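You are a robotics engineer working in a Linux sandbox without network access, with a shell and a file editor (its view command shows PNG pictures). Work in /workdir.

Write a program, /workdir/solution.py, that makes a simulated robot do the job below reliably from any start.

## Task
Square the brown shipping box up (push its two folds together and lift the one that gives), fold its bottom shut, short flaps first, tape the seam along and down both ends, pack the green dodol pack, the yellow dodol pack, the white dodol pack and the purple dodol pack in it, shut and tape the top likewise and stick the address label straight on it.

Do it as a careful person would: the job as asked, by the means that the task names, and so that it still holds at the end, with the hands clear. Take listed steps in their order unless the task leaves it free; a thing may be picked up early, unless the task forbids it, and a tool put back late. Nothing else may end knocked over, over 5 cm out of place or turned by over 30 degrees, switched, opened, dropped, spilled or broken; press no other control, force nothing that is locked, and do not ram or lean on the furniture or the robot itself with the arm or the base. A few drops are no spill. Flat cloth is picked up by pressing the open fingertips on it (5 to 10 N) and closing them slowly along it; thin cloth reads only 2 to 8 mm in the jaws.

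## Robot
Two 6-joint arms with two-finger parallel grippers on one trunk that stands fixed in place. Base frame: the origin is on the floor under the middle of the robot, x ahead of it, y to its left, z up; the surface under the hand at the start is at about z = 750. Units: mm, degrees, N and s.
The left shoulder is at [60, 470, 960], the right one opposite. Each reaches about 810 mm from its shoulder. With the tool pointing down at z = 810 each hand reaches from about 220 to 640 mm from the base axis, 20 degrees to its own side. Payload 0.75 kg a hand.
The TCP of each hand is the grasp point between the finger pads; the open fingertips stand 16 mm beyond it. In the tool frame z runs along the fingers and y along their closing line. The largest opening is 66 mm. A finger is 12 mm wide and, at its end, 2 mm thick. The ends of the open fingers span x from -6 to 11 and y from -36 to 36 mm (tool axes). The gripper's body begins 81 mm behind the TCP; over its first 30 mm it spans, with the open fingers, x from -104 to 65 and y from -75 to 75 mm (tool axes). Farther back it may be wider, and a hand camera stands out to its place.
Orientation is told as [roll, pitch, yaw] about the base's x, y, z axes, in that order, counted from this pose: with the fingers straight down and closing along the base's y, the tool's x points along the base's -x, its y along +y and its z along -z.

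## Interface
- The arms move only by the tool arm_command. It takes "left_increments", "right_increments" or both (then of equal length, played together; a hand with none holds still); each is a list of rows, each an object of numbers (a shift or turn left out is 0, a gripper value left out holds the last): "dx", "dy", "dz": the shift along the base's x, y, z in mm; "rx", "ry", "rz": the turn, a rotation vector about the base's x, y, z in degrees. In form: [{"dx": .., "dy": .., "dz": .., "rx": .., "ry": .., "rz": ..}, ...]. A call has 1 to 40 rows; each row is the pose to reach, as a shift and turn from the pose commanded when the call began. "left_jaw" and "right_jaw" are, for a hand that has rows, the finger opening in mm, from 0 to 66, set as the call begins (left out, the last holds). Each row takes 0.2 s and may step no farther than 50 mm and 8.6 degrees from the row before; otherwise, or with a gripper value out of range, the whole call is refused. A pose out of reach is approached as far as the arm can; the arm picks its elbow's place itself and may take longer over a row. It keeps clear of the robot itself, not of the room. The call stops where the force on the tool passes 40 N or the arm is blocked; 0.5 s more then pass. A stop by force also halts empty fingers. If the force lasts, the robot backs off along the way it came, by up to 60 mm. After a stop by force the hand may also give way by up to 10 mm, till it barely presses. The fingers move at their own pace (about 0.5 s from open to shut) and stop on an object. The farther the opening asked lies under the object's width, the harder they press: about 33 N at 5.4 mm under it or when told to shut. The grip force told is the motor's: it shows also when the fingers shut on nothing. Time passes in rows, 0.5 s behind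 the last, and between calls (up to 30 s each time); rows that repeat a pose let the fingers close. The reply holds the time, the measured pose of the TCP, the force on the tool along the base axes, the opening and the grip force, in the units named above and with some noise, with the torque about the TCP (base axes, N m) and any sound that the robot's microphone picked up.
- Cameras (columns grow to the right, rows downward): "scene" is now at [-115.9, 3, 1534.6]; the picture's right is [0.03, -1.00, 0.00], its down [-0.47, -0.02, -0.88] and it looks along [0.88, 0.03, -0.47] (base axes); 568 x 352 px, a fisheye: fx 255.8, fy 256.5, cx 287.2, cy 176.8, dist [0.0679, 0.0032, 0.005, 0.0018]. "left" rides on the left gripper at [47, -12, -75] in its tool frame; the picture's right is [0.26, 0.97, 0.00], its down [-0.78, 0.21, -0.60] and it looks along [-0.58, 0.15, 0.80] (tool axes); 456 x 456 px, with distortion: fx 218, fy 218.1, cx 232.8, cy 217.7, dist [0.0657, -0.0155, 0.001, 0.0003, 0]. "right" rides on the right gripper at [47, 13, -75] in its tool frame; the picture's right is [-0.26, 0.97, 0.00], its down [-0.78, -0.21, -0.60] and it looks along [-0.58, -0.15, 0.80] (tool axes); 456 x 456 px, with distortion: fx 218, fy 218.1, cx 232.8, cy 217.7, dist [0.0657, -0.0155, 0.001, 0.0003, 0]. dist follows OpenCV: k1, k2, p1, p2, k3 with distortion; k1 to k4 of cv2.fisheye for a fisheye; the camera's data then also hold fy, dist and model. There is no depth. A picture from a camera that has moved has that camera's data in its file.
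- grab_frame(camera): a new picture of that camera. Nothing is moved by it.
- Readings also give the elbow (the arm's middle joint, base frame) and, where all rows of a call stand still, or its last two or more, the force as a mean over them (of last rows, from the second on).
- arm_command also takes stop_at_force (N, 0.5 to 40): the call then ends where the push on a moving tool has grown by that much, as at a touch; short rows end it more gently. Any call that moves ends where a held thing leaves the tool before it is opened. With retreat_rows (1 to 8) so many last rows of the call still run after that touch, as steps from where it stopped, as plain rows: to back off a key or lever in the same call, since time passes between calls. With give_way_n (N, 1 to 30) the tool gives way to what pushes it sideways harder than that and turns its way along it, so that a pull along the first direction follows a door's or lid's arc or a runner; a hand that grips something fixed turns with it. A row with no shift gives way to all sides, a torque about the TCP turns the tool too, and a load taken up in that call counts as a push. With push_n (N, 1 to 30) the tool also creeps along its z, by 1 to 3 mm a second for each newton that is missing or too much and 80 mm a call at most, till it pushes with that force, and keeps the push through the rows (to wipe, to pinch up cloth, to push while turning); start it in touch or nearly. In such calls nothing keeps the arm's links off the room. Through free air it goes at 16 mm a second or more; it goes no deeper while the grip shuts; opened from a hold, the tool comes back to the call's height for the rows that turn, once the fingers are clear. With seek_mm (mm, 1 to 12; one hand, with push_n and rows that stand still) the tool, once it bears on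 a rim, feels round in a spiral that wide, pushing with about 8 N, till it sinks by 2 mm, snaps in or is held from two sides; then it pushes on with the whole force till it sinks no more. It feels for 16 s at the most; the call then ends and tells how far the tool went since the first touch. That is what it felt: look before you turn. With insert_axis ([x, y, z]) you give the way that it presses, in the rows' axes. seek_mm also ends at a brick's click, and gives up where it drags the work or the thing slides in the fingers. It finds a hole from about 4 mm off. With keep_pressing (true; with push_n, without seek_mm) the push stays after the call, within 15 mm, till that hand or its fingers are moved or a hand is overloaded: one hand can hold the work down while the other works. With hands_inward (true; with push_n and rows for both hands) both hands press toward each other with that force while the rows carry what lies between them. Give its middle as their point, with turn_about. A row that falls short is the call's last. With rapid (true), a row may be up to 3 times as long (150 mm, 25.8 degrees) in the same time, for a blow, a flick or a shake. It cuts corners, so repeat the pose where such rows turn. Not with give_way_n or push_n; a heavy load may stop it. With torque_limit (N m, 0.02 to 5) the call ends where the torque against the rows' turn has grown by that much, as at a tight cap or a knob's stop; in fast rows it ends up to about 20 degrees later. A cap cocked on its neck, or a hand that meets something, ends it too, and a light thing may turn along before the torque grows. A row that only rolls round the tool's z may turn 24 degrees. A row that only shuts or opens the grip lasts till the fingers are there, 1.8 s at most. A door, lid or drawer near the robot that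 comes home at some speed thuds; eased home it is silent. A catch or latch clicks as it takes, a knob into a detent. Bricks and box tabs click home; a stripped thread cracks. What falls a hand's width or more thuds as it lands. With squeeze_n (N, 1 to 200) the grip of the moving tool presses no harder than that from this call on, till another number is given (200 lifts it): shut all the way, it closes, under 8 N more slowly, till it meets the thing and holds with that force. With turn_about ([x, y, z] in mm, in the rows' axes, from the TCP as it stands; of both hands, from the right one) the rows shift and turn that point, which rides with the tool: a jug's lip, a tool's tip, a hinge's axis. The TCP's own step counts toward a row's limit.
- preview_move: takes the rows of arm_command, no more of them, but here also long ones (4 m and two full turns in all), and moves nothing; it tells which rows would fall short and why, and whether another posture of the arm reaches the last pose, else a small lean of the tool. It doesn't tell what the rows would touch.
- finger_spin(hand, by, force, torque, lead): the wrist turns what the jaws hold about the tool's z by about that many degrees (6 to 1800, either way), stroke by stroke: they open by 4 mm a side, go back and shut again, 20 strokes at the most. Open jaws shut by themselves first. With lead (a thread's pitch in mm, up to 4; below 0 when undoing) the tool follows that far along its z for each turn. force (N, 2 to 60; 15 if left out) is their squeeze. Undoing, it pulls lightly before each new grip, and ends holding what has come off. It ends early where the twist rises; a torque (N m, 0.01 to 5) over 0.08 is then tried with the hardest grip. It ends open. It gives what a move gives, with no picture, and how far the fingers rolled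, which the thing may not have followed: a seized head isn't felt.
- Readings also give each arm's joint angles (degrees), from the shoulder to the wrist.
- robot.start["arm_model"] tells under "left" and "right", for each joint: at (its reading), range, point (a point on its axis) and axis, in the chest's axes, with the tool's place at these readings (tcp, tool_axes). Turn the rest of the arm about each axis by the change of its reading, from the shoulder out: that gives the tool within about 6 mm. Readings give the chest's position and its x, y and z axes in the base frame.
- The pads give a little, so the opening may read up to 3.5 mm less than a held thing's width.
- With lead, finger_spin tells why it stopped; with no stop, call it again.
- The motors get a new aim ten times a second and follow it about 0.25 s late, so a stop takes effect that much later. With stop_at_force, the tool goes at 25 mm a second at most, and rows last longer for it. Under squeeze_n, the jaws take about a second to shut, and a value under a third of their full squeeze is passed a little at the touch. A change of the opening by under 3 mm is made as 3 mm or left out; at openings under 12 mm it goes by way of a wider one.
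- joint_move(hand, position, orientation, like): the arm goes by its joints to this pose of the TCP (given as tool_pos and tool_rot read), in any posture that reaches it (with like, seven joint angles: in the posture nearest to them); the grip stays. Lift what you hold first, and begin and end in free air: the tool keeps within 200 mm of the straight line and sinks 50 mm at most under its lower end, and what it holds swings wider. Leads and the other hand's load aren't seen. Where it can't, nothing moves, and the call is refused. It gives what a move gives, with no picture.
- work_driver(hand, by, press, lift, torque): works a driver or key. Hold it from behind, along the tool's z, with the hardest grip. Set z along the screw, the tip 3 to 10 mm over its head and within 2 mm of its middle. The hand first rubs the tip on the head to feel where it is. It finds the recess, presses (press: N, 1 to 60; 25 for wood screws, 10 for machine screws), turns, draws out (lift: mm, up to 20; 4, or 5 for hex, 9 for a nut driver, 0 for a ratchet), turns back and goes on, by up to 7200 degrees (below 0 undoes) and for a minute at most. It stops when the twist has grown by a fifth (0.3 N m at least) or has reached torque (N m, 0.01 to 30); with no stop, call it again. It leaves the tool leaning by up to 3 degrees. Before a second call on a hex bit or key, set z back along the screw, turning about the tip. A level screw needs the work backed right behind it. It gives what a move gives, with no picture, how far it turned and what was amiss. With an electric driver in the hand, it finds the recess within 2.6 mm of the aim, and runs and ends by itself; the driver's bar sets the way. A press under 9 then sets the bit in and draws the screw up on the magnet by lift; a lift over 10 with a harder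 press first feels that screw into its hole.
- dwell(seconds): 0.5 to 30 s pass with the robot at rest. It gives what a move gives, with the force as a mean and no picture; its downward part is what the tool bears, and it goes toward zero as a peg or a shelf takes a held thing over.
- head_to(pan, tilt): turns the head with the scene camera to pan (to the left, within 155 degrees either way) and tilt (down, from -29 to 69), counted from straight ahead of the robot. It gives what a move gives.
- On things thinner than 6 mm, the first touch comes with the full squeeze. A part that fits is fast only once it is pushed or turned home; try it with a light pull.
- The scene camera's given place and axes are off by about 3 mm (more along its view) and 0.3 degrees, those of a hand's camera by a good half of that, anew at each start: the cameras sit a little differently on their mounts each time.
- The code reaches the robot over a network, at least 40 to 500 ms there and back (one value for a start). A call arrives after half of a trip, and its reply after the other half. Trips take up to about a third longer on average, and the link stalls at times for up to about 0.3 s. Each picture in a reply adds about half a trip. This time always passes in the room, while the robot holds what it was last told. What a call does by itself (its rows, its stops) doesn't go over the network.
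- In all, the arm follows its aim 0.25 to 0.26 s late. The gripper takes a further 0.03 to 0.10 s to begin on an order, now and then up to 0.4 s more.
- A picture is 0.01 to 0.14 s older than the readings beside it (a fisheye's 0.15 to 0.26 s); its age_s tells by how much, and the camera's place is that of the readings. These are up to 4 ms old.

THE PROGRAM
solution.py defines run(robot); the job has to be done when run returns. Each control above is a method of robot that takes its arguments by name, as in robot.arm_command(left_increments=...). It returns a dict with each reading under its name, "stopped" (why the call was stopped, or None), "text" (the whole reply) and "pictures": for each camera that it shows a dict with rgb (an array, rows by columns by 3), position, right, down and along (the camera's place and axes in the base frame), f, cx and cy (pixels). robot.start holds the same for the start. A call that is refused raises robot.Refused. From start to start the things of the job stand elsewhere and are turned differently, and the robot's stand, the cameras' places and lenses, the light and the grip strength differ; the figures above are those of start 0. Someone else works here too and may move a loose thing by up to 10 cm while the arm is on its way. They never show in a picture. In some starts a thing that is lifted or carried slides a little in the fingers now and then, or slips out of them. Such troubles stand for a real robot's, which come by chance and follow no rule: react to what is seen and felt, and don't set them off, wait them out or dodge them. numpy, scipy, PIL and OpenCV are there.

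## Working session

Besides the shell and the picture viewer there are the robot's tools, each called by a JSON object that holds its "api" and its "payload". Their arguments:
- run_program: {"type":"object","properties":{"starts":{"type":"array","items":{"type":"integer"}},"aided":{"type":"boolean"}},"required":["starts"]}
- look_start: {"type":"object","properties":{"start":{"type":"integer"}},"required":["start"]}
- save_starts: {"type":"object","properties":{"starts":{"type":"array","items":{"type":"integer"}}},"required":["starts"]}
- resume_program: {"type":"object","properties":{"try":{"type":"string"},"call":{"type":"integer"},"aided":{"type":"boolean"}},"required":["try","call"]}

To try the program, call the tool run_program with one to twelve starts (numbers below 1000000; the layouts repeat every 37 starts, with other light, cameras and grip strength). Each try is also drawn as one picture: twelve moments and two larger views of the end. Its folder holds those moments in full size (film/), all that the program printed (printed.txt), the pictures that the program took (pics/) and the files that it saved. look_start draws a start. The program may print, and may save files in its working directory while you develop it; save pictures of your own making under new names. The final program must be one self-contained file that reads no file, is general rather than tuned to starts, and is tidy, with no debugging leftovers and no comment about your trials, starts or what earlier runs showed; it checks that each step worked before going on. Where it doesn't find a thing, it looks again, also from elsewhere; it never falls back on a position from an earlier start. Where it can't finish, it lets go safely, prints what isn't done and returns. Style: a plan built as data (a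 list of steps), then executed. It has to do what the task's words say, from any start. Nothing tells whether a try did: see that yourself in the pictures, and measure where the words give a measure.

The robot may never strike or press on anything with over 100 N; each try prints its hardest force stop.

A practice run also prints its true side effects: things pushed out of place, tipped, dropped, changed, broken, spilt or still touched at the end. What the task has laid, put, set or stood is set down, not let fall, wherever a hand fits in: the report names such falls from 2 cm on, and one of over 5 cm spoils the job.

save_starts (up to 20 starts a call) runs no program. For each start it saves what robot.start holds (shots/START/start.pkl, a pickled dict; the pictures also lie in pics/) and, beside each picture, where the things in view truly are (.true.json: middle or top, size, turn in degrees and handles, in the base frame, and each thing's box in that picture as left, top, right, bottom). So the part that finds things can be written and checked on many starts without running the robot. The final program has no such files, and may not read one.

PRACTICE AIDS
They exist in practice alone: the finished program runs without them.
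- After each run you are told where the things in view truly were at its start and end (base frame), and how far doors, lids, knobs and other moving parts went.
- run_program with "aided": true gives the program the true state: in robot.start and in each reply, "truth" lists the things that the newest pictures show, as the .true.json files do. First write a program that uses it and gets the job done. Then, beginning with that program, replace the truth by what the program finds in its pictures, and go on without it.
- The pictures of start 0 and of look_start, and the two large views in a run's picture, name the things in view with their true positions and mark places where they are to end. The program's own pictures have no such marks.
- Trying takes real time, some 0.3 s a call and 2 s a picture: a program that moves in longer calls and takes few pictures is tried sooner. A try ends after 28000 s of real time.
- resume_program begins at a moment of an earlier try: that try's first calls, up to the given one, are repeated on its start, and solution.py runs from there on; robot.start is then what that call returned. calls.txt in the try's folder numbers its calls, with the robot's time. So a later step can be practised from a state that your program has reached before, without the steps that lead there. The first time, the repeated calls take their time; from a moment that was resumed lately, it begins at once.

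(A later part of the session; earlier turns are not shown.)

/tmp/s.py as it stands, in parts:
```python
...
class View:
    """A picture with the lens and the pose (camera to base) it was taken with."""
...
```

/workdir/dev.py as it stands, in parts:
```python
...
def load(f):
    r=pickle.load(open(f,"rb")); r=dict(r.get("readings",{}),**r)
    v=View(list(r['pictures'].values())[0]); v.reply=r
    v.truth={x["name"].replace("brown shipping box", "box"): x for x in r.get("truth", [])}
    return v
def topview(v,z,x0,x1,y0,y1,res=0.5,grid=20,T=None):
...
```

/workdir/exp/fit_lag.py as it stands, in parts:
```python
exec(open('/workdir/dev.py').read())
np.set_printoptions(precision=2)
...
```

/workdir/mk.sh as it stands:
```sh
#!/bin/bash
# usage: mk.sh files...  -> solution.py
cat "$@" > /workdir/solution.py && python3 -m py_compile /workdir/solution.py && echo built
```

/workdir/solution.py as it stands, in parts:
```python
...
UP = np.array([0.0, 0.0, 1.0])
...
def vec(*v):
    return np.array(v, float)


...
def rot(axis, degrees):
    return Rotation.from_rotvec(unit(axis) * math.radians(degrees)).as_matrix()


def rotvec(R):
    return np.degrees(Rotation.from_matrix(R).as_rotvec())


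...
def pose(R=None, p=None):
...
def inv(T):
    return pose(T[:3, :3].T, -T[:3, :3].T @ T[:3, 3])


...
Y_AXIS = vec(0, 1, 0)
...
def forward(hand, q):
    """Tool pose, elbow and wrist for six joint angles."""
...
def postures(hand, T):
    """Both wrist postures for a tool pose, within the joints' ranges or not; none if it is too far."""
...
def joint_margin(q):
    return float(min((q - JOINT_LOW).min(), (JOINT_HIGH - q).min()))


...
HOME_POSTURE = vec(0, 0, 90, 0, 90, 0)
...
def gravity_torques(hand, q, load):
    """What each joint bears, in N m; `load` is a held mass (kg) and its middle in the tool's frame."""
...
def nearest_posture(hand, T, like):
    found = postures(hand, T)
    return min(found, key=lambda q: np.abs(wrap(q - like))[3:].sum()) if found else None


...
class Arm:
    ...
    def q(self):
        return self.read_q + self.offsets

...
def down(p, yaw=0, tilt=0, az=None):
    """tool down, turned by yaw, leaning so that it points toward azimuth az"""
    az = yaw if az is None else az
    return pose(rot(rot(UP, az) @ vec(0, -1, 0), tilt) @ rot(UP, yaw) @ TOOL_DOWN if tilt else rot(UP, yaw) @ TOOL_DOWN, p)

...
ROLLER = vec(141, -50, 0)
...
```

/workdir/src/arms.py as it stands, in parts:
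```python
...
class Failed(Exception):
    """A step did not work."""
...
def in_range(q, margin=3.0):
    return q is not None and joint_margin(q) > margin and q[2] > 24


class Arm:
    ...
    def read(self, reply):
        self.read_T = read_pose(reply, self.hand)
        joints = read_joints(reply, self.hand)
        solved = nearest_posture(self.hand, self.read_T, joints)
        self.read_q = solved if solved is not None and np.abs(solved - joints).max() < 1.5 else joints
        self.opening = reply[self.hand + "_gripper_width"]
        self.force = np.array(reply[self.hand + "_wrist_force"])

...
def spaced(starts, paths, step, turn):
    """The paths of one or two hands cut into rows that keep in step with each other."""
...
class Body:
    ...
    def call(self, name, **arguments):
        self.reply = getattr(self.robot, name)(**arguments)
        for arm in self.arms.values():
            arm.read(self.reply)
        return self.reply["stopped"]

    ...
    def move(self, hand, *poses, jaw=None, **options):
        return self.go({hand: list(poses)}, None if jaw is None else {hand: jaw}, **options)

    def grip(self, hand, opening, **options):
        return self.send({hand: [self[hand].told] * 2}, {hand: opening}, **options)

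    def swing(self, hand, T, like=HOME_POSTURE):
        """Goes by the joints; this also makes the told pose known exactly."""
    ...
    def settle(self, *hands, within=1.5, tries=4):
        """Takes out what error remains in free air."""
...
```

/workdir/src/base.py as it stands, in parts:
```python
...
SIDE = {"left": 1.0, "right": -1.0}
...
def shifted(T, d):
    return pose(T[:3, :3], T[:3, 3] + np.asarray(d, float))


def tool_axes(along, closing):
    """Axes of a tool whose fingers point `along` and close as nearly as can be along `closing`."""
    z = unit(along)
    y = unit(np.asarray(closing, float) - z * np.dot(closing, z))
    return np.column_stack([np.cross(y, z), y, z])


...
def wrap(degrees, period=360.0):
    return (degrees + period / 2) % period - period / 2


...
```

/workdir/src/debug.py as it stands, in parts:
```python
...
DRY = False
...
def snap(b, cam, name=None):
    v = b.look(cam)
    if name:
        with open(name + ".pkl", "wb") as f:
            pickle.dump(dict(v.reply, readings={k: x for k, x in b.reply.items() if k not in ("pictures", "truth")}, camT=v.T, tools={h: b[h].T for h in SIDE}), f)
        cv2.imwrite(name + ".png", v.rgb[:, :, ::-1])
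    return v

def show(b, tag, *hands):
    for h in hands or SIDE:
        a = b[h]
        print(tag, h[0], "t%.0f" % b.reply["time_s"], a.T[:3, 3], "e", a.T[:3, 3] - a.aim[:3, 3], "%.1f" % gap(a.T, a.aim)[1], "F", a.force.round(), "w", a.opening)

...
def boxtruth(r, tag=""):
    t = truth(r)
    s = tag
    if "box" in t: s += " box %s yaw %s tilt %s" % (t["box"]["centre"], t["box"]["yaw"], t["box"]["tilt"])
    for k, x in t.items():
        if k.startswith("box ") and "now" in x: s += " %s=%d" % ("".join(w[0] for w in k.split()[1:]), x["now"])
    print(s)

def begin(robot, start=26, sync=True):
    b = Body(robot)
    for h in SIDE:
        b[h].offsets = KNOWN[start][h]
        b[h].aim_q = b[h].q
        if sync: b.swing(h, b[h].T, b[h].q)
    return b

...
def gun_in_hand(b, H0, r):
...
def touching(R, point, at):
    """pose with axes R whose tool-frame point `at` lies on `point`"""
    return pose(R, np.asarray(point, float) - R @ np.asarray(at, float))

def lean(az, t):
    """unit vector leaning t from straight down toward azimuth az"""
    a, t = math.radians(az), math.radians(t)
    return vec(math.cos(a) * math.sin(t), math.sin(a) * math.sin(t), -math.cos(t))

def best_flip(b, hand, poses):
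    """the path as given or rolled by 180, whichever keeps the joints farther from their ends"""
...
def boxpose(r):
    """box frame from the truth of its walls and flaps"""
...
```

```bash
cd /workdir; cat > /tmp/t.py <<'E'
import runpy; globals().update(runpy.run_path('/workdir/solution.py'))
H=inv(down((-44,-18,-4),0,36))
for (c,yaw,ztop) in (((401,-61),-2.6,930.5),((400,-60),-15,930.5),((400,-60),-15,850),((400,-80),-25,850)):
  S=pose(rot(UP,yaw),(*c,ztop))
  def at(x, z, tilt=10, y=0):
    R = rot(Y_AXIS, -tilt) @ np.column_stack([(0, 0, -1), (1, 0, 0), (0, -1, 0)])
    return S @ pose(R, vec(x, y, z) - R @ ROLLER) @ inv(H)
  print(c,yaw,ztop)
  for a in ((140,-55,0),(120,0,0),(40,0,10),(-40,0,35),(-100,0,55),(-120,0,60),(-120,-60,60),(-120,-60,45),(-130,-60,18)):
    T=at(*a); print(a,T[:3,3].round(),[q.round().tolist() for q in postures('right',T)])
E
python3 /tmp/t.py
```

```text
(401, -61) -2.6 930.5
(140, -55, 0) [ 573.  -65. 1060.] [[26.0, 51.0, 24.0, 47.0, 77.0, 119.0], [26.0, 51.0, 24.0, -133.0, -77.0, -61.0]]
(120, 0, 0) [ 553.  -64. 1116.] []
(40, 0, 10) [ 441.  -59. 1118.] [[35.0, 14.0, 76.0, 45.0, 54.0, 108.0], [35.0, 14.0, 76.0, -135.0, -54.0, -72.0]]
(-40, 0, 35) [ 281.  -52. 1100.] [[61.0, -10.0, 113.0, 14.0, 16.0, 124.0], [61.0, -10.0, 113.0, -166.0, -16.0, -56.0]]
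(-100, 0, 55) [ 168.  -46. 1063.] [[89.0, -12.0, 128.0, -97.0, 30.0, -131.0], [89.0, -12.0, 128.0, 83.0, -30.0, 49.0]]
(-120, 0, 60) [ 137.  -45. 1051.] [[97.0, -9.0, 130.0, -101.0, 40.0, -126.0], [97.0, -9.0, 130.0, 79.0, -40.0, 54.0]]
(-120, -60, 60) [137. -45. 991.] [[97.0, -1.0, 135.0, -115.0, 44.0, -107.0], [97.0, -1.0, 135.0, 65.0, -44.0, 73.0]]
(-120, -60, 45) [ 173.  -47. 1024.] [[85.0, -9.0, 131.0, -102.0, 23.0, -117.0], [85.0, -9.0, 131.0, 78.0, -23.0, 63.0]]
(-130, -60, 18) [ 245.  -50. 1056.] [[62.0, -9.0, 118.0, 35.0, 19.0, 117.0], [62.0, -9.0, 118.0, -145.0, -19.0, -63.0]]
(400, -60) -15 930.5
(140, -55, 0) [ 567. -101. 1060.] [[25.0, 33.0, 58.0, 47.0, 59.0, 116.0], [25.0, 33.0, 58.0, -133.0, -59.0, -64.0]]
(120, 0, 0) [ 548.  -95. 1116.] [[26.0, 29.0, 53.0, 43.0, 63.0, 123.0], [26.0, 29.0, 53.0, -137.0, -63.0, -57.0]]
(40, 0, 10) [ 439.  -66. 1118.] [[39.0, 9.0, 83.0, 36.0, 43.0, 122.0], [39.0, 9.0, 83.0, -144.0, -43.0, -58.0]]
(-40, 0, 35) [ 285.  -25. 1100.] [[69.0, -5.0, 108.0, -42.0, 22.0, -173.0], [69.0, -5.0, 108.0, 138.0, -22.0, 7.0]]
(-100, 0, 55) [ 176.    4. 1063.] [[93.0, 2.0, 113.0, -87.0, 45.0, -134.0], [93.0, 2.0, 113.0, 93.0, -45.0, 46.0]]
(-120, 0, 60) [ 146.   12. 1051.] [[99.0, 6.0, 112.0, -90.0, 52.0, -132.0], [99.0, 6.0, 112.0, 90.0, -52.0, 48.0]]
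(-120, -60, 60) [146.  12. 991.] [[99.0, 13.0, 117.0, -98.0, 53.0, -118.0], [99.0, 13.0, 117.0, 82.0, -53.0, 62.0]]
(-120, -60, 45) [ 181.    3. 1024.] [[90.0, 3.0, 116.0, -87.0, 38.0, -124.0], [90.0, 3.0, 116.0, 93.0, -38.0, 56.0]]
(-130, -60, 18) [ 250.  -16. 1056.] [[70.0, -3.0, 112.0, -22.0, 17.0, -177.0], [70.0, -3.0, 112.0, 158.0, -17.0, 3.0]]
(400, -60) -15 850
(140, -55, 0) [ 567. -101.  980.] [[25.0, 35.0, 69.0, 55.0, 50.0, 102.0], [25.0, 35.0, 69.0, -125.0, -50.0, -78.0]]
(120, 0, 0) [ 548.  -95. 1035.] [[26.0, 29.0, 68.0, 50.0, 53.0, 110.0], [26.0, 29.0, 68.0, -130.0, -53.0, -70.0]]
(40, 0, 10) [ 439.  -66. 1038.] [[39.0, 12.0, 95.0, 49.0, 32.0, 105.0], [39.0, 12.0, 95.0, -131.0, -32.0, -75.0]]
(-40, 0, 35) [ 285.  -25. 1020.] [[69.0, 1.0, 118.0, -85.0, 14.0, -128.0], [69.0, 1.0, 118.0, 95.0, -14.0, 52.0]]
(-100, 0, 55) [176.   4. 982.] [[93.0, 11.0, 120.0, -101.0, 46.0, -113.0], [93.0, 11.0, 120.0, 79.0, -46.0, 67.0]]
(-120, 0, 60) [146.  12. 970.] [[99.0, 15.0, 118.0, -101.0, 54.0, -114.0], [99.0, 15.0, 118.0, 79.0, -54.0, 66.0]]
(-120, -60, 60) [146.  12. 910.] [[99.0, 24.0, 119.0, -108.0, 56.0, -102.0], [99.0, 24.0, 119.0, 72.0, -56.0, 78.0]]
(-120, -60, 45) [181.   3. 943.] [[90.0, 13.0, 122.0, -106.0, 40.0, -99.0], [90.0, 13.0, 122.0, 74.0, -40.0, 81.0]]
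(-130, -60, 18) [250. -16. 976.] [[70.0, 4.0, 120.0, -88.0, 6.0, -109.0], [70.0, 4.0, 120.0, 92.0, -6.0, 71.0]]
(400, -80) -25 850
(140, -55, 0) [ 558. -149.  980.] [[22.0, 25.0, 85.0, 59.0, 40.0, 100.0], [22.0, 25.0, 85.0, -121.0, -40.0, -80.0]]
(120, 0, 0) [ 539. -141. 1035.] [[24.0, 20.0, 84.0, 51.0, 43.0, 111.0], [24.0, 20.0, 84.0, -129.0, -43.0, -69.0]]
(40, 0, 10) [ 437.  -93. 1038.] [[39.0, 6.0, 103.0, 41.0, 23.0, 118.0], [39.0, 6.0, 103.0, -139.0, -23.0, -62.0]]
(-40, 0, 35) [ 293.  -26. 1020.] [[72.0, 3.0, 115.0, -81.0, 26.0, -126.0], [72.0, 3.0, 115.0, 99.0, -26.0, 54.0]]
(-100, 0, 55) [190.  22. 982.] [[94.0, 17.0, 109.0, -91.0, 54.0, -119.0], [94.0, 17.0, 109.0, 89.0, -54.0, 61.0]]
(-120, 0, 60) [162.  35. 970.] [[98.0, 22.0, 106.0, -91.0, 60.0, -120.0], [98.0, 22.0, 106.0, 89.0, -60.0, 60.0]]
(-120, -60, 60) [162.  35. 910.] [[98.0, 30.0, 107.0, -96.0, 61.0, -110.0], [98.0, 30.0, 107.0, 84.0, -61.0, 70.0]]
(-120, -60, 45) [195.  20. 943.] [[91.0, 19.0, 113.0, -94.0, 47.0, -107.0], [91.0, 19.0, 113.0, 86.0, -47.0, 73.0]]
(-130, -60, 18) [260. -10. 976.] [[73.0, 6.0, 117.0, -82.0, 17.0, -109.0], [73.0, 6.0, 117.0, 98.0, -17.0, 71.0]]
```

```bash
cd /workdir; cat > /tmp/t.py <<'E'
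import runpy; globals().update(runpy.run_path('/workdir/solution.py'))
def test(phi,c,yaw,ztop,x0,x1,gx=-50,verbose=False):
    H=inv(down((gx,-18,-4),0,phi)@pose(rot(UP,180)))
    S=pose(rot(UP,yaw),(*c,ztop))
    def at(x,z,tilt):
        R=rot(Y_AXIS,-tilt)@np.column_stack([(0,0,-1),(1,0,0),(0,-1,0)])
        return S@pose(R,vec(x,0,z)-R@ROLLER)@inv(H)
    pts=[(145,-55,0),(120,-55,0),(120,10,0)]+[(x,10,np.interp(x,(x1,x0),(50,0))) for x in np.arange(110,-111,-10)]+[(-125,10,50),(-125,-60,50),(-130,-60,25),(-160,-50,25)]
    q=HOME_POSTURE; Q=[]
    for p in pts:
        q=nearest_posture('right',at(*p),q)
        if q is None: return None
        Q.append(q)
    Q=np.array(Q)
    if verbose: print(Q.round())
    return np.abs(Q[:,4]).min(), Q[:,2].min(), min(joint_margin(q) for q in Q), np.abs(np.diff(Q[2:-3,3])).max()
for ztop in (930.5,850):
  for c in ((400,-60),(400,-20),(380,-40)):
    for yaw in (-10,-20,-30):
      print(ztop,c,yaw,[np.round(test(43,c,yaw,ztop,x0,x1) or 0).tolist() for x0,x1 in ((60,-100),(-40,-110))])
test(43,(400,-40),-20,850,-40,-110,verbose=True)
E
python3 /tmp/t.py; cat dev.py exp/layouts.py | head -90
```

```text
930.5 (400, -60) -10 [0, 0]
930.5 (400, -60) -20 [[36.0, 46.0, 39.0, 9.0], [36.0, 46.0, 39.0, 16.0]]
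930.5 (400, -60) -30 [[44.0, 62.0, 45.0, 8.0], [46.0, 62.0, 45.0, 15.0]]
930.5 (400, -20) -10 [0, 0]
930.5 (400, -20) -20 [[38.0, 34.0, 32.0, 8.0], [38.0, 34.0, 32.0, 15.0]]
930.5 (400, -20) -30 [[46.0, 54.0, 37.0, 7.0], [48.0, 54.0, 37.0, 13.0]]
930.5 (380, -40) -10 [[29.0, 25.0, 23.0, 10.0], [29.0, 25.0, 23.0, 18.0]]
930.5 (380, -40) -20 [[39.0, 50.0, 41.0, 8.0], [39.0, 50.0, 41.0, 16.0]]
930.5 (380, -40) -30 [[45.0, 65.0, 40.0, 7.0], [46.0, 65.0, 40.0, 14.0]]
850 (400, -60) -10 [[15.0, 50.0, 28.0, 18.0], [15.0, 50.0, 28.0, 31.0]]
850 (400, -60) -20 [[25.0, 66.0, 37.0, 13.0], [27.0, 66.0, 37.0, 24.0]]
850 (400, -60) -30 [[29.0, 78.0, 38.0, 11.0], [30.0, 78.0, 38.0, 20.0]]
850 (400, -20) -10 [[18.0, 37.0, 22.0, 16.0], [18.0, 37.0, 22.0, 27.0]]
850 (400, -20) -20 [[27.0, 58.0, 33.0, 11.0], [29.0, 58.0, 33.0, 21.0]]
850 (400, -20) -30 [[32.0, 71.0, 31.0, 9.0], [33.0, 71.0, 31.0, 18.0]]
850 (380, -40) -10 [[19.0, 54.0, 30.0, 16.0], [19.0, 54.0, 30.0, 28.0]]
850 (380, -40) -20 [[26.0, 69.0, 39.0, 12.0], [28.0, 69.0, 39.0, 22.0]]
850 (380, -40) -30 [[30.0, 78.0, 34.0, 10.0], [31.0, 78.0, 34.0, 20.0]]
[[ 27.  34.  65.  41.  50. -61.]
 [ 29.  31.  72.  41.  46. -61.]
 [ 29.  29.  62.  35.  55. -52.]
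 [ 30.  28.  64.  35.  54. -52.]
 [ 31.  26.  67.  35.  53. -52.]
 [ 32.  25.  69.  35.  52. -51.]
 [ 33.  23.  71.  35.  50. -51.]
 [ 34.  22.  73.  35.  49. -51.]
 [ 35.  21.  75.  34.  48. -50.]
 [ 36.  20.  77.  34.  47. -49.]
 [ 37.  19.  79.  34.  46. -49.]
 [ 38.  18.  80.  33.  45. -48.]
 [ 39.  17.  82.  33.  44. -47.]
 [ 40.  16.  83.  32.  43. -46.]
 [ 42.  15.  85.  31.  42. -45.]
 [ 43.  14.  86.  31.  41. -43.]
 [ 44.  13.  87.  30.  40. -42.]
 [ 45.  12.  88.  29.  39. -41.]
 [ 47.  11.  89.  28.  38. -39.]
 [ 53.   8.  94.  14.  32. -28.]
 [ 61.   6.  97.  -6.  29. -12.]
 [ 68.   5.  99. -28.  29.   8.]
 [ 75.   6. 101. -47.  33.  24.]
 [ 82.   9. 101. -61.  39.  36.]
 [ 89.  12. 101. -70.  46.  42.]
 [ 94.  17.  99. -76.  53.  46.]
 [ 96.  18.  98. -75.  55.  46.]
 [ 96.  25. 102. -84.  53.  60.]
 [ 80.  12. 106. -61.  28.  46.]
 [ 84.  12. 104. -59.  33.  46.]]
import pickle, json, os, sys, glob
exec(open('/workdir/src/base.py').read()); exec(open('/workdir/src/cam.py').read())
np.set_printoptions(precision=1, suppress=True, linewidth=200)
def load(f):
    r=pickle.load(open(f,"rb")); r=dict(r.get("readings",{}),**r)
    v=View(list(r['pictures'].values())[0]); v.reply=r
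    v.truth={x["name"].replace("brown shipping box", "box"): x for x in r.get("truth", [])}
    return v
def topview(v,z,x0,x1,y0,y1,res=0.5,grid=20,T=None):
    xs=np.arange(x1,x0,-res); ys=np.arange(y1,y0,-res)
    P=np.stack(np.broadcast_arrays(xs[:,None],ys[None,:],z),-1).astype(float)
    if T is not None: P=apply(T,P)
    im=v.sample(P)[:,:,::-1].copy()
    if grid:
        o=im.copy()
        for x in np.arange(np.ceil(x0/grid)*grid,x1,grid):
            r=int(round((x1-x)/res)); cv2.line(o,(0,r),(im.shape[1],r),(0,255,0),1); cv2.putText(im,'%d'%x,(0,r),0,0.4,(0,255,255),1)
        for y in np.arange(np.ceil(y0/grid)*grid,y1,grid):
            c=int(round((y1-y)/res)); cv2.line(o,(c,0),(c,im.shape[0]),(0,255,0),1); cv2.putText(im,'%d'%y,(c,12),0,0.4,(0,255,255),1)
        im=cv2.addWeighted(im,0.75,o,0.25,0)
    return im
exec(open('/workdir/src/boxmodel.py').read())
def draw_plates(v,plates,im=None,s=2,col=(0,255,0)):
    if im is None: im=cv2.resize(v.rgb[:,:,::-1],None,fx=s,fy=s,interpolation=cv2.INTER_CUBIC)
    M,A,S=plates
    for m,a,z in zip(M,A,S):
        c=[m+a@(z*[i,j,1]) for i,j in((-1,-1),(1,-1),(1,1),(-1,1),(-1,-1))]
        P=np.concatenate([np.linspace(c[i],c[i+1],30) for i in range(4)])
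        d=P-v.T[:3,3]; L=np.linalg.norm(d,axis=1)
        vis=hits(plates,v.T[:3,3],d/L[:,None]).min(1)>L-8
        for p in v.project(P[vis]):
            if abs(p).max()<3000: cv2.circle(im,tuple(np.round((p+0.5)*s-0.5).astype(int).tolist()),0 if s<2 else 1,col,-1)
    return im
def flat_box(x,y,yaw):
    R=rot(UP,yaw+90)@np.column_stack([(0,1,0),(0,0,1),(1,0,0)])
    a=math.radians(2)
    return Box(pose(R,vec(x,y,753.5)+R@vec(-80*math.cos(a),80*math.sin(a),0)),2)
import json,glob,numpy as np,cv2,math
def things(s):
    d={}
    for f in glob.glob(f'/workdir/shots/{s}/pics/*.true.json'):
        t=json.load(open(f))
        for x in (t if isinstance(t,list) else t['things']): d[x['name']]=x
    return d
if __name__=="__main__":
  ims=[]
  for s in range(37):
    d=things(s); im=np.full((220,380,3),255,np.uint8)
    def P(x,y): return (int(190-(y+100)/3),int(220-(x-150)/3))
    def rect(c,sz,yaw,col):
        a=math.radians(yaw);u=np.array([math.cos(a),math.sin(a)]);v=np.array([-u[1],u[0]])
        cv2.polylines(im,[np.array([P(*(np.array(c[:2])+i*u*sz[0]/2+j*v*sz[1]/2)) for i,j in((-1,-1),(1,-1),(1,1),(-1,1))])],True,col,1)
    for sy in (470,-470):
        cv2.circle(im,P(60,sy),596//3,(200,200,200),1);cv2.circle(im,P(60,sy),739//3,(220,220,160),1)
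    line=f'{s:2d}'
    for n,x in d.items():
        if 'pack' in n: rect(x['centre'],x['size'],x['yaw'],(0,150,0))
        if 'feeder' in n or 'label' in n: rect(x['centre'],x['size'],x['yaw'],(0,0,0))
        if 'gun' in n: rect(x['centre'],(306,125),x['yaw'],(0,0,255))
    x=d['brown shipping box inside'];a=math.radians(x['yaw']);c=np.array(x['top'][:2])+80*np.array([math.cos(a),math.sin(a)])+42*np.array([-math.sin(a),math.cos(a)])
    rect(c,(380,258),x['yaw'],(0,100,180))
    pk=np.array([v['centre'][:2] for n,v in d.items() if 'pack' in n])
    print(s,'box',c.round(),x['yaw'],'packs x',pk[:,0].min(),pk[:,0].max(),'y',pk[:,1].min(),pk[:,1].max(),len(pk),'label',d.get('address label',{}).get('centre'),'gun',d.get('red tape gun',{}).get('centre'),d.get('red tape gun',{}).get('yaw'))
    cv2.putText(im,str(s),(2,14),0,0.5,(0,0,0),1); cv2.line(im,P(300,470),P(300,-700),(230,230,230)); cv2.line(im,P(150,0),P(800,0),(230,230,230)); cv2.rectangle(im,(0,0),(379,219),(0,0,0))
    ims.append(im)
  while len(ims)%5: ims.append(ims[0]*0)
  cv2.imwrite('/workdir/v/a.png',np.vstack([np.hstack(ims[i:i+5]) for i in range(0,len(ims),5)]))
```

```bash
cd /workdir
cat > /tmp/t.py <<'E'
exec(open('/workdir/dev.py').read())
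ims=[]
for s in range(37):
    r=pickle.load(open(f'/workdir/shots/{s}/start.pkl','rb')); v=View(r['pictures']['scene'])
    im=topview(v,775,200,900,-800,400,res=4,grid=200)
    cv2.putText(im,str(s),(130,170),0,0.6,(0,0,255),2)
    ims.append(im)
while len(ims)%5: ims.append(ims[0]*0)
cv2.imwrite('/workdir/v/a.png',np.vstack([np.hstack(ims[i:i+5]) for i in range(0,len(ims),5)]))
E
python3 /tmp/t.py
```

```text
(no output)
```

View /workdir/v/a.png

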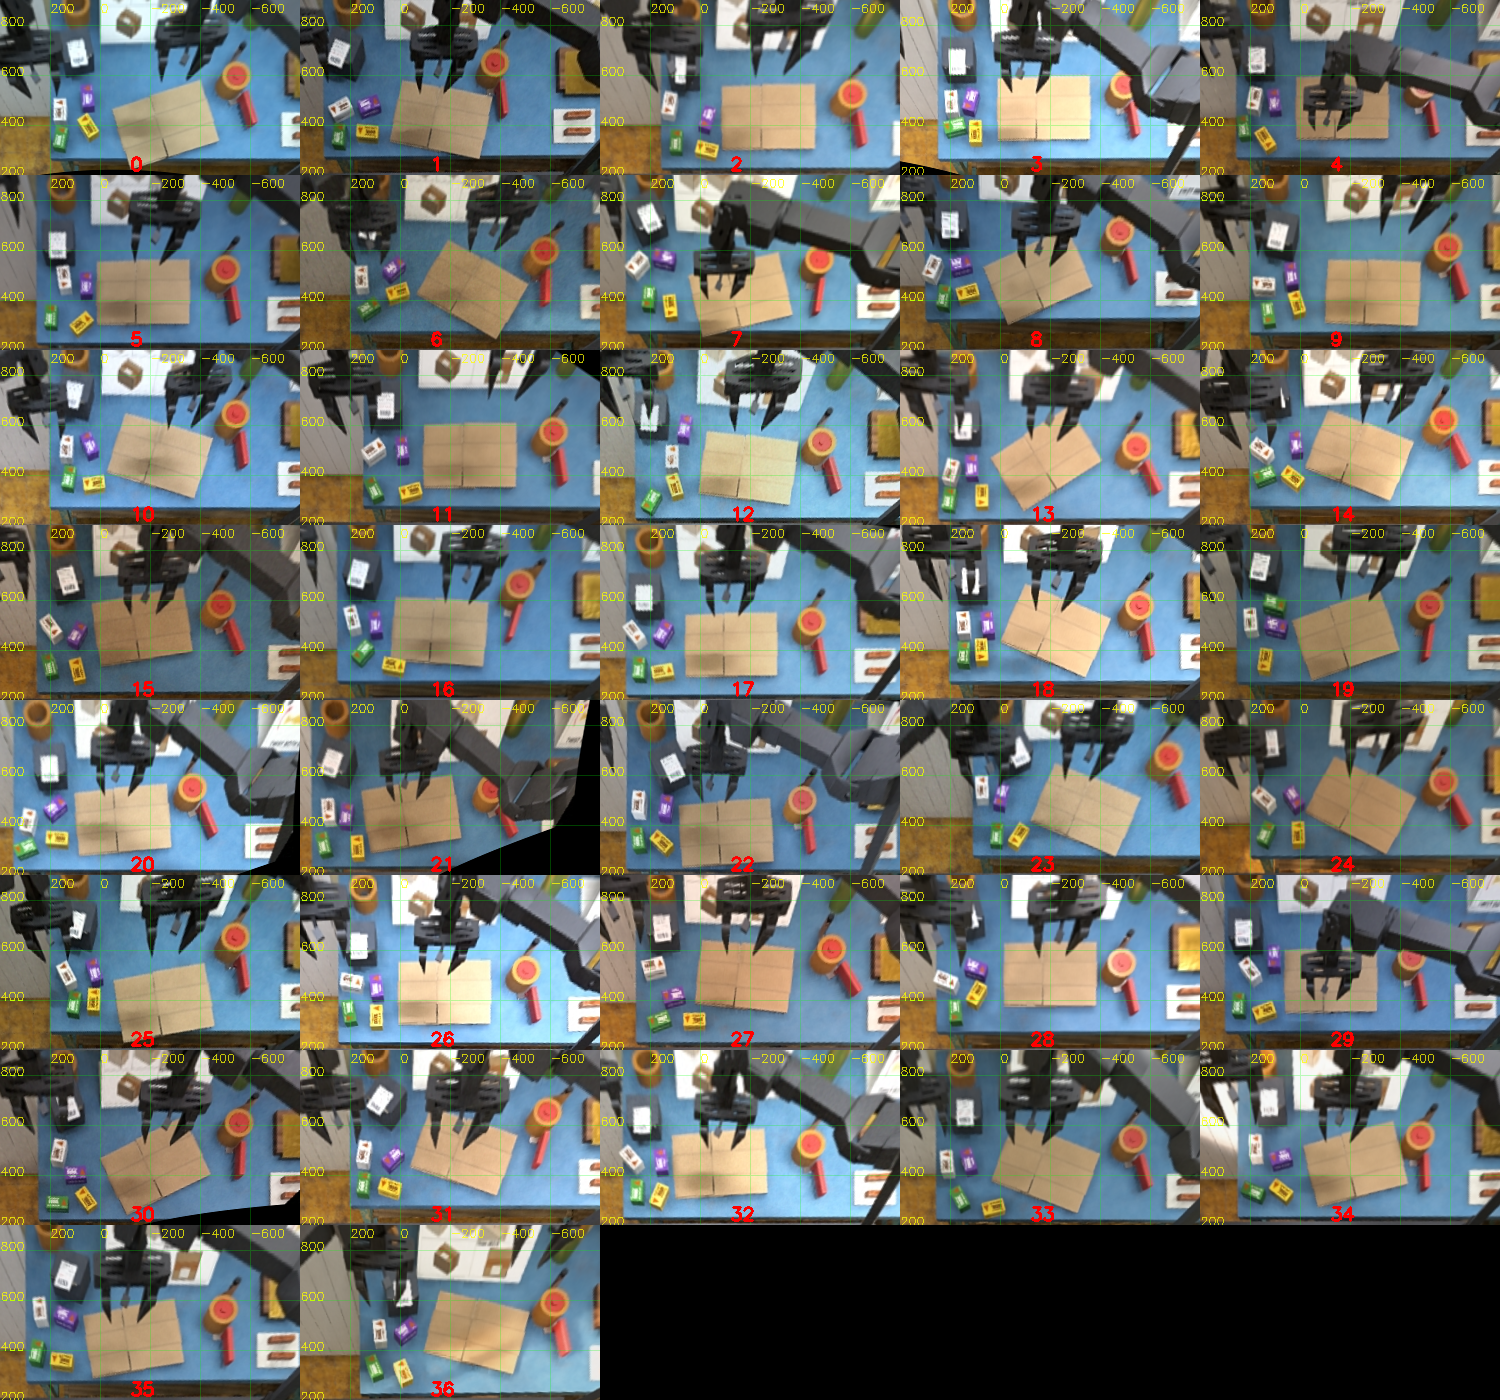

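```bash
cd /workdir; cat > exp/e23.py <<'E'

def run(robot):
    b = begin(robot)
    B = boxpose(snap(b, "scene", "s0").reply)
    def rep(tag, cam="scene"): show(b, tag); r = snap(b, cam, tag).reply; boxtruth(r); return boxpose(r)
    def go(*states, **kw):
        if b.go({h: [s[h] for s in states] for h in states[0]}, **kw): raise Failed("stop")
    go({h: shifted(b[h].aim, (0, 20 * SIDE[h], 60)) for h in SIDE}, {h: shifted(b[h].aim, (0, 130 * SIDE[h], 110)) for h in SIDE})
    grasp = B @ pose(tool_axes((0, 0, 1), (0, 1, 0)), (0, 81.75, -48 - 81 + 16))
    H = inv(B) @ grasp
    def at(yaw, c): return pose(rot(UP, yaw) @ np.diag([1., -1, -1]), c)
    path = [shifted(grasp, (0, 0, 70)), grasp, shifted(grasp, (0, 0, 20)), at(-45, (400, -70, 899)) @ H, at(-22, (400, -60, 899)) @ H, at(-22, (400, -60, 878)) @ H]
    path, q0 = best_flip(b, "right", path)
    b.swing("right", path[0], q0)
    b.move("right", path[0], jaw=40); b.settle("right"); b.move("right", path[1], step=15); b.grip("right", 0)
    b.move("right", *path[2:5], step=20); b.move("right", path[5], step=6); b.grip("right", 40)
    b.move("right", shifted(b["right"].aim, (0, 0, 70)), jaw=40)
    B = rep("turned")
    if DRY: B = at(-22, (400, -60, 879))
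    def station(B): return pose(rot(UP, wrap(math.degrees(math.atan2(B[1, 0], B[0, 0])), 180)), (B[0, 3], B[1, 3], 927))
    S = station(B)
    def spot(s, x, a, r, off):
        a = math.radians(a)
        u, w = r * math.sin(a) - off * math.cos(a), r * math.cos(a) + off * math.sin(a)
        return vec(x, s * (80 - u), w)
    def finger(h, a, r, tilt, off, turn=0):
        s = SIDE[h]
        return S @ touching(rot(UP, turn) @ tool_axes(lean(-90 * s, tilt), (s, 0, 0)), spot(s, -45, a, r, off + 3.5), (-4 if a < 90 - tilt else 11, 0, 16))
    def both(a, off=0): return {h: finger(h, a, 50, np.interp(a, (0, 90), (60, 45)), off) for h in SIDE}
    pre = both(0, 22)
    for h in SIDE:
        b.move(h, shifted(b[h].aim, (0, SIDE[h] * 40, 20)), jaw=66)
        b.swing(h, shifted(pre[h], (0, SIDE[h] * 30, 70)))
    go(pre); b.settle("left", "right")
    go(both(0), both(15, -3), both(29, -5), both(45, -6), step=8); rep("a45")
    go(both(60, -7), both(75, -8), both(90, -10), step=8); rep("a90")
    b.call("dwell", seconds=15)
    b.move("right", finger("right", 90, 42, 50, -10), step=5)
    b.move("left", finger("left", 90, 60, 50, -5), finger("left", 90, 93, 52, -5), finger("left", 90, 93, 52, -14), step=6); B = rep("cross")
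    b.move("right", shifted(b["right"].aim, (-15, -40, 70)), step=15)
    if not DRY: S = station(B)
    b.move("left", finger("left", 90, 80, 40, -20, 55), step=4, turn=4); rep("held")
    # gun
    G = pose(rot(UP, 10), (459, -498, 779))
    grasp = G @ down((-50, -18, -4), 0, 38) @ pose(rot(UP, 180))
    H = inv(grasp) @ G
    best = None
    for turn in (-120 - 2, 240 - 2):
        def held(p, yaw, at): R = rot(UP, yaw) @ rot(Y_AXIS, p) @ H[:3, :3].T; return pose(R, at)
        path = [shifted(grasp, (0, 0, 70)), grasp, shifted(grasp, (0, 0, 70)), held(40, 10, (430, -500, 1010))] + [held(40, 10 + turn * t, (430, -500 + 100 * t, 1010 + 40 * t)) for t in np.linspace(0, 1, 6)[1:]] + [held(85, 10 + turn, (500, -330, 1100))]
        for q in postures("right", path[0]):
            qs = [q]
            for T in spaced({0: path[0]}, {0: path}, 30, 6)[0]:
                n = nearest_posture("right", T, qs[-1])
                if not in_range(n, 2) or np.abs(n - qs[-1]).max() > 40: break
                qs.append(n)
            else: best = path, q; print("gun path", turn, q, qs[-1])
    path, q = best
    b.move("right", shifted(b["right"].aim, (0, -80, 30)), jaw=46)
    b.swing("right", shifted(path[0], (0, 0, 80)), q)
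    b.move("right", path[0]); b.settle("right"); snap(b, "right", "gun0"); b.move("right", grasp, step=15); show(b, "g", "right")
    b.grip("right", 0); snap(b, "right", "gun1")
    b["right"].load = (0.4, vec(50, 0, 45))
    b.move("right", path[2], step=10)
    if not DRY: gun_in_hand(b, H, snap(b, "scene", "s1").reply); snap(b, "right", "gun2")
    b.move("right", *path[3:], step=25, turn=6)
    if not DRY: gun_in_hand(b, H, snap(b, "scene", "s2").reply); snap(b, "right", "gun3")
E
./mk.sh src/base.py src/cam.py src/boxmodel.py src/arms.py src/debug.py exp/e23.py; python3 dry.py runs/024_start26/later.pkl 2>&1 | tail -4
```

```text
built
  File "/workdir/solution.py", line 637, in run
    path, q = best
    ^^^^^^^
TypeError: cannot unpack non-iterable NoneType object
```

```bash
cd /workdir; cat > /tmp/t.py <<'E'
import runpy; globals().update(runpy.run_path('/workdir/solution.py'))
G = pose(rot(UP, 10), (459, -498, 779))
grasp = G @ down((-50, -18, -4), 0, 38) @ pose(rot(UP, 180))
H = inv(grasp) @ G
def held(p, yaw, at): R = rot(UP, yaw) @ rot(Y_AXIS, p) @ H[:3, :3].T; return pose(R, at)
for T in [shifted(grasp,(0,0,70)),grasp,held(40,10,(430,-500,1010)),held(40,-20,(430,-500,1010)),held(40,40,(430,-500,1010)),held(40,-112,(430,-400,1050)),held(85,-112,(500,-330,1100))]:
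    print([q.round().tolist() for q in postures('right',T)])
E
python3 /tmp/t.py
```

```text
[[-18.0, 4.0, 143.0, 96.0, 17.0, 61.0], [-18.0, 4.0, 143.0, -84.0, -17.0, -119.0]]
[[-18.0, 20.0, 144.0, 136.0, 25.0, 18.0], [-18.0, 20.0, 144.0, -44.0, -25.0, -162.0]]
[[-4.0, 4.0, 95.0, -0.0, 83.0, 166.0], [-4.0, 4.0, 95.0, 180.0, -83.0, -14.0]]
[[-5.0, 4.0, 95.0, 1.0, 83.0, -165.0], [-5.0, 4.0, 95.0, -179.0, -83.0, 15.0]]
[[-4.0, 4.0, 95.0, -1.0, 83.0, 136.0], [-4.0, 4.0, 95.0, 179.0, -83.0, -44.0]]
[[10.0, 2.0, 89.0, 2.0, 88.0, -58.0], [10.0, 2.0, 89.0, -178.0, -88.0, 122.0]]
[[1.0, 5.0, 88.0, 45.0, 71.0, -77.0], [1.0, 5.0, 88.0, -135.0, -71.0, 103.0]]
```

```bash
cd /workdir; python3 - <<'E'
s=open('exp/e23.py').read()
i=s.index('    # gun')
s=s[:i]+'''    # gun
    G = pose(rot(UP, 10), (459, -498, 779))
    grasp = G @ down((-52, -18, -4), 180)
    H = inv(G @ down((-52, -18, -4), 0, 43) @ pose(rot(UP, 180))) @ G
    best = None
    for turn in (-120 - 2, 240 - 2):
        def held(p, yaw, at): R = rot(UP, yaw) @ rot(Y_AXIS, p) @ H[:3, :3].T; return pose(R, at)
        path = [shifted(grasp, (0, 0, 70)), grasp] + [shifted(grasp, G[:3, :3] @ vec(193 * (1 - math.cos(a)), 0, 193 * math.sin(a))) for a in (0.25, 0.5, 0.75)] + [held(43, 10 + turn * t, (450, -500 + 80 * t, 1000 + 50 * t)) for t in np.linspace(0, 1, 6)] + [held(85, 10 + turn, (500, -330, 1100))]
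        for q in postures("right", path[0]):
            qs = [q]
            for T in spaced({0: path[0]}, {0: path}, 30, 6)[0]:
                n = nearest_posture("right", T, qs[-1])
                if not in_range(n, 2) or np.abs(n - qs[-1]).max() > 40: break
                qs.append(n)
            else: best = path, q; print("gun path", turn, q, qs[-1])
    path, q = best
    b.move("right", shifted(b["right"].aim, (0, -80, 30)), jaw=46)
    b.swing("right", shifted(path[0], (0, 0, 80)), q)
    b.move("right", path[0]); b.settle("right"); snap(b, "right", "gun0"); b.move("right", grasp, step=15); show(b, "g", "right")
    b.grip("right", 0); snap(b, "right", "gun1")
    b["right"].load = (0.25, vec(50, 0, 45))
    b.move("right", *path[2:5], step=12)
    if not DRY: gun_in_hand(b, H, snap(b, "scene", "s1").reply)
    b["right"].load = (0.4, vec(50, 0, 45))
    b.move("right", path[5], step=12)
    if not DRY: gun_in_hand(b, H, snap(b, "scene", "s2").reply); snap(b, "right", "gun2")
    b.move("right", *path[6:], step=25, turn=7)
    if not DRY: gun_in_hand(b, H, snap(b, "scene", "s3").reply); snap(b, "right", "gun3")
'''
open('exp/e23.py','w').write(s)
E
./mk.sh src/base.py src/cam.py src/boxmodel.py src/arms.py src/debug.py exp/e23.py; python3 dry.py runs/024_start26/later.pkl 2>&1 | tail -4
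```

```text
built
box at [405.6 -74.9 879. ] x [-0.03, -1.0, 0.0] z [-0.0, -0.0, -1.0] n 10 err 2.4
box at [405.6 -74.9 879. ] x [-0.03, -1.0, 0.0] z [-0.0, -0.0, -1.0] n 10 err 2.4
gun path 238 [ -8.9  13.1 117.2   0.   49.7 161.1] [  2.4   5.9  84.9  39.5  73.4 -71.9]
dry ok, t 598.7000000000002
```

{"api": "resume_program", "payload": {"try": "024_start26", "call": 127, "aided": true}}

```text
start 26: the program ran to its end; ended at 618 s after 48 calls; force stops 0; side effects: order back bottom is still touched; order gun is still touched; order front bottom is still touched; picture: runs/030_start26/film.png
truly, at the start (base frame, mm): brown shipping box middle [440.0, -97.0, 752.0], turned -90.0 degrees; green dodol pack middle [346.0, 207.0, 768.0], turned -170.0 degrees; brown shipping box inside top [398.0, -97.0, 833.0], turned -90.0 degrees; yellow dodol pack middle [330.0, 98.0, 768.0], turned 0.0 degrees; white dodol pack middle [467.0, 196.0, 768.0], turned -100.0 degrees; purple dodol pack middle [448.0, 98.0, 768.0], turned 6.0 degrees; address label middle [563.0, 158.0, 825.0], turned -90.0 degrees; brown shipping box left bottom flap middle [355.0, -67.0, 758.0], turned to 0.0 degrees (shut 90.0, open 0.0); brown shipping box front bottom flap middle [351.0, -97.0, 752.0], turned to 0.0 degrees (shut 90.0, open 0.0); brown shipping box left wall middle [440.0, -67.0, 758.0], turned to 2.0 degrees (shut 90.0, open 0.0); brown shipping box back bottom flap middle [351.0, -257.0, 761.0], turned to 0.0 degrees (shut 90.0, open 0.0); brown shipping box back wall middle [440.0, -257.0, 761.0], turned to 178.0 degrees (shut 90.0, open 0.0); brown shipping box left top flap middle [525.0, -67.0, 758.0], turned to 0.0 degrees (shut 90.0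, open 0.0); brown shipping box front top flap middle [529.0, -97.0, 752.0], turned to 0.0 degrees (shut 90.0, open 0.0); brown shipping box back top flap middle [529.0, -257.0, 761.0], turned to 0.0 degrees (shut 90.0, open 0.0); label feeder middle [601.0, 158.0, 787.0], turned -90.0 degrees
truly, at the end (base frame, mm): brown shipping box middle [424.0, 65.0, 879.0], turned 167.0 degrees; green dodol pack middle [346.0, 207.0, 768.0], turned -170.0 degrees; brown shipping box inside top [405.0, -15.0, 921.0], turned 167.0 degrees; yellow dodol pack middle [328.0, 111.0, 768.0], turned -5.0 degrees; white dodol pack middle [467.0, 196.0, 768.0], turned -100.0 degrees; purple dodol pack middle [449.0, 111.0, 768.0], turned 2.0 degrees; address label middle [563.0, 158.0, 825.0], turned -90.0 degrees; brown shipping box back bottom flap middle [390.0, -54.0, 933.0], turned to 81.7 degrees (shut 90.0, open 0.0); brown shipping box right bottom flap middle [333.0, 0.0, 920.0], turned to 94.3 degrees (shut 90.0, open 0.0); red tape gun middle [511.0, -352.0, 1040.0], turned -161.0 degrees; brown shipping box front bottom flap middle [415.0, 27.0, 940.0], turned to 71.3 degrees (shut 90.0, open 0.0); brown shipping box back wall middle [381.0, -93.0, 879.0], turned to 92.1 degrees (shut 90.0, open 0.0); brown shipping box right wall middle [293.0, 11.0, 879.0], turned to 87.9 degrees (shut 90.0, open 0.0); brown shipping box left bottom flap middle [472.0, -29.0, 919.0], turned to 96.1 degrees (shut 90.0, open 0.0); brown shipping box left wall middle [511.0, -40.0, 879.0], turned to 87.9 degrees (shut 90.0, open 0.0); brown shipping box back top flap middle [381.0, -94.0, 790.0], turned to -0.0 degrees (shut 90.0, open 0.0)
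truly, parts that move: brown shipping box left bottom flap turns from 90 (shut) to 0 (open) degrees: 0 at the start, 0 to 96.3 on the way, 96.1 at the end; brown shipping box front bottom flap turns from 90 (shut) to 0 (open) degrees: 0 at the start, -1.3 to 87.7 on the way, 71.3 at the end; brown shipping box left wall turns from 90 (shut) to 0 (open) degrees: 2 at the start, 2 to 89.7 on the way, 87.9 at the end; brown shipping box back bottom flap turns from 90 (shut) to 0 (open) degrees: 0 at the start, -2.7 to 90.1 on the way, 81.7 at the end; brown shipping box back wall turns from 90 (shut) to 0 (open) degrees: 178 at the start, 90.3 to 178 on the way, 92.1 at the end; brown shipping box left top flap turns from 90 (shut) to 0 (open) degrees: 0 at the start, 0 to 0 on the way, -0 at the end; brown shipping box front top flap turns from 90 (shut) to 0 (open) degrees: 0 at the start, -1.3 to 4.7 on the way, 4.4 at the end; brown shipping box back top flap turns from 90 (shut) to 0 (open) degrees: 0 at the start, -0.8 to 3.8 on the way, -0 at the end
box at [405.8 -74.8 879. ] x [-0.03, -1.0, 0.0] z [0.0, -0.0, -1.0] n 10 err 2.5
right score 21 [ 56.4  25.3  53.9  -0.  100.8 -32. ] [  47.2   19.6   76.5    0.    83.9 -110.8]
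turned l t541 [ 407.4  148.3 1109.8] e [-2.6  2.4  0.4] 0.1 F [ 4. -4.  1.] w 0.0
turned r t541 [ 371.8 -137.2 1058.4] e [ 2.5 -1.4 -2.6] 0.3 F [-9. -9. -8.] w 40.3
 box [435.0, 14.0, 879.0] yaw 158.0 tilt 90 bbf=0 rbf=94 lbf=96 bw=92 fbf=-1 rw=87 lw=87 btf=0 rtf=0
box at [401.9 -61.3 879. ] x [0.92, -0.38, -0.0] z [-0.0, -0.0, -1.0] n 10 err 1.8
a45 l t555 [393.7  10.4 981.8] e [14.7  9.4  2.7] 1.8 F [-7. 18.  0.] w 66.0
a45 r t555 [343.5 -91.1 980.7] e [ 1.8 -1.9  1.7] 0.6 F [ -8. -15.   2.] w 66.0
 box [439.0, 19.0, 879.0] yaw 158.0 tilt 90 fbf=43 bbf=43 rbf=94 bw=92 rw=87 lbf=96 lw=87 btf=0 ftf=1
box at [404.5 -55.  879. ] x [0.92, -0.4, 0.0] z [0.0, 0.0, -1.0] n 10 err 1.8
a90 l t558 [380.6 -13.1 950.8] e [ 7.4  0.1 11.2] 1.7 F [-1.  6.  5.] w 65.7
a90 r t558 [350.3 -72.3 948.2] e [2.8 2.8 8.6] 1.3 F [-5. -8.  4.] w 66.0
 box [436.0, 16.0, 879.0] yaw 158.0 tilt 90 fbf=86 bbf=89 rbf=94 bw=92 rw=88 lbf=96 btf=3 lw=88 rtf=0
box at [402.3 -58.5 879. ] x [0.92, -0.39, -0.0] z [-0.0, -0.0, -1.0] n 10 err 1.8
cross l t578 [358.3 -52.5 946.4] e [ 0.7 -1.8 11.4] 1.6 F [ 6. -5.  9.] w 65.7
cross r t578 [343.9 -83.9 948.3] e [0.  0.1 9.1] 1.2 F [ 6.  5. -0.] w 66.0
 box [433.0, 16.0, 879.0] yaw 157.0 tilt 90 rbf=94 bbf=89 fbf=82 bw=90 rw=89 lbf=96 btf=3 rtf=0 lw=89
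box at [400.2 -59.3 879. ] x [0.92, -0.39, -0.0] z [-0.0, -0.0, -1.0] n 10 err 0.8
held l t585 [360.2 -43.7 951.7] e [ 2.4 -3.7 21.8] 2.7 F [-3.  5.  0.] w 66.0
held r t585 [ 327.9 -126.  1008.6] e [-1.  -2.  -0.6] 0.3 F [ 4.  5. -3.] w 66.0
 box [424.0, 65.0, 879.0] yaw 167.0 tilt 90 bbf=84 rbf=94 fbf=75 bw=92 rw=87 lbf=96 lw=87 btf=0 rtf=0 ftf=4
box at [402.4 -14.  879. ] x [0.97, -0.24, 0.0] z [-0.0, -0.0, -1.0] n 11 err 2.0
gun path 238 [ -8.9  13.1 117.2   0.   49.7 161.1] [  2.4   5.9  84.9  39.5  73.4 -71.9]
g r t596 [ 411.9 -525.3  774.4] e [ 1.  -0.5 -0.6] 0.2 F [ 3. -1.  4.] w 45.9
in hand [-0.9  9.3  2.3  0.1 -0.1  0.3] 0.2
in hand [-4.7 10.   2.9 -0.2 -0.   0.3] 0.3
in hand [-4.8 12.1 -1.5 -1.7 -0.   1. ] 0.3
```

```bash
cd /workdir; grep -n "" runs/030_start26/calls.txt | sed -n 128,176p | cut -d: -f2 | awk '{printf "%s:%s ",$1,substr($4,1,5)}'; cat > /tmp/t.py <<'E'
import runpy,pickle; globals().update(runpy.run_path('/workdir/solution.py'))
np.set_printoptions(precision=2,suppress=True,linewidth=200)
L=pickle.load(open('/workdir/runs/030_start26/log.pkl','rb'))
def jac(hand,q):
    T=forward(hand,q)[0]; J=np.zeros((6,6))
    for i in range(6):
        d=q.copy(); d[i]+=0.01; U=forward(hand,d)[0]
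        J[:3,i]=(U[:3,3]-T[:3,3])/1000/math.radians(0.01); J[3:,i]=rotvec(U[:3,:3]@T[:3,:3].T)/0.01
    return J
for hand in SIDE:
  rows=[x for x in L if x[0]==hand][2:]
  D=np.array([x[3]-x[4] for x in rows]); TAU=np.array([jac(hand,x[4]).T@np.r_[x[5],x[6]] for x in rows]); G=np.array([gravity_torques(hand,x[4],(0,np.zeros(3))) for x in rows])
  print(hand,len(rows))
  for j in range(6):
    A=np.c_[-TAU[:,j],-G[:,j],np.ones(len(rows))]
    c=np.linalg.lstsq(A,D[:,j],rcond=None)[0]
    print(j,'deg/Nm, per gravity, const',c,'rms %.2f'%np.std(A@c-D[:,j]),'range D',D[:,j].min().round(2),D[:,j].max().round(2),'tau',TAU[:,j].min().round(2),TAU[:,j].max().round(2))
E
python3 /tmp/t.py
```

```text
128:joint 129:joint 130:grab_ 131:arm_c 132:joint 133:arm_c 134:arm_c 135:arm_c 136:arm_c 137:arm_c 138:arm_c 139:arm_c 140:grab_ 141:arm_c 142:joint 143:arm_c 144:joint 145:arm_c 146:arm_c 147:arm_c 148:arm_c 149:grab_ 150:arm_c 151:grab_ 152:dwell 153:arm_c 154:arm_c 155:grab_ 156:arm_c 157:arm_c 158:grab_ 159:arm_c 160:joint 161:arm_c 162:arm_c 163:grab_ 164:arm_c 165:arm_c 166:grab_ 167:arm_c 168:grab_ 169:arm_c 170:grab_ 171:grab_ 172:arm_c 173:arm_c 174:grab_ 175:grab_ left 33
0 deg/Nm, per gravity, const [ 0.4   0.   -0.15] rms 0.25 range D -0.27 1.61 tau -2.39 0.3
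1 deg/Nm, per gravity, const [ 0.13 -0.64 -5.98] rms 0.22 range D -2.1 0.52 tau -4.82 1.04
2 deg/Nm, per gravity, const [0.05 0.66 2.27] rms 0.28 range D -0.86 0.46 tau -4.31 3.4
3 deg/Nm, per gravity, const [ 0.38  1.75 -0.39] rms 0.34 range D -0.91 0.89 tau -1.68 1.49
4 deg/Nm, per gravity, const [ 0.14 -0.6  -0.01] rms 0.17 range D -0.53 0.69 tau -3.0 2.91
5 deg/Nm, per gravity, const [  5.95 327.05  -0.67] rms 0.33 range D -0.47 1.54 tau -0.12 0.16
right 33
0 deg/Nm, per gravity, const [ 0.04  0.   -0.01] rms 0.17 range D -0.41 0.42 tau -1.05 0.89
1 deg/Nm, per gravity, const [ 0.17 -0.02 -0.94] rms 0.79 range D -2.74 0.25 tau -7.59 4.37
2 deg/Nm, per gravity, const [0.17 0.22 0.48] rms 0.18 range D -1.34 0.84 tau -7.01 5.3
3 deg/Nm, per gravity, const [ 0.    0.66 -0.07] rms 0.48 range D -1.26 0.89 tau -0.62 0.44
4 deg/Nm, per gravity, const [-0.1  -0.03  0.  ] rms 0.31 range D -0.71 0.56 tau -3.1 3.01
5 deg/Nm, per gravity, const [ 0.49 82.91  0.11] rms 0.46 range D -0.81 1.22 tau -0.08 0.1
```

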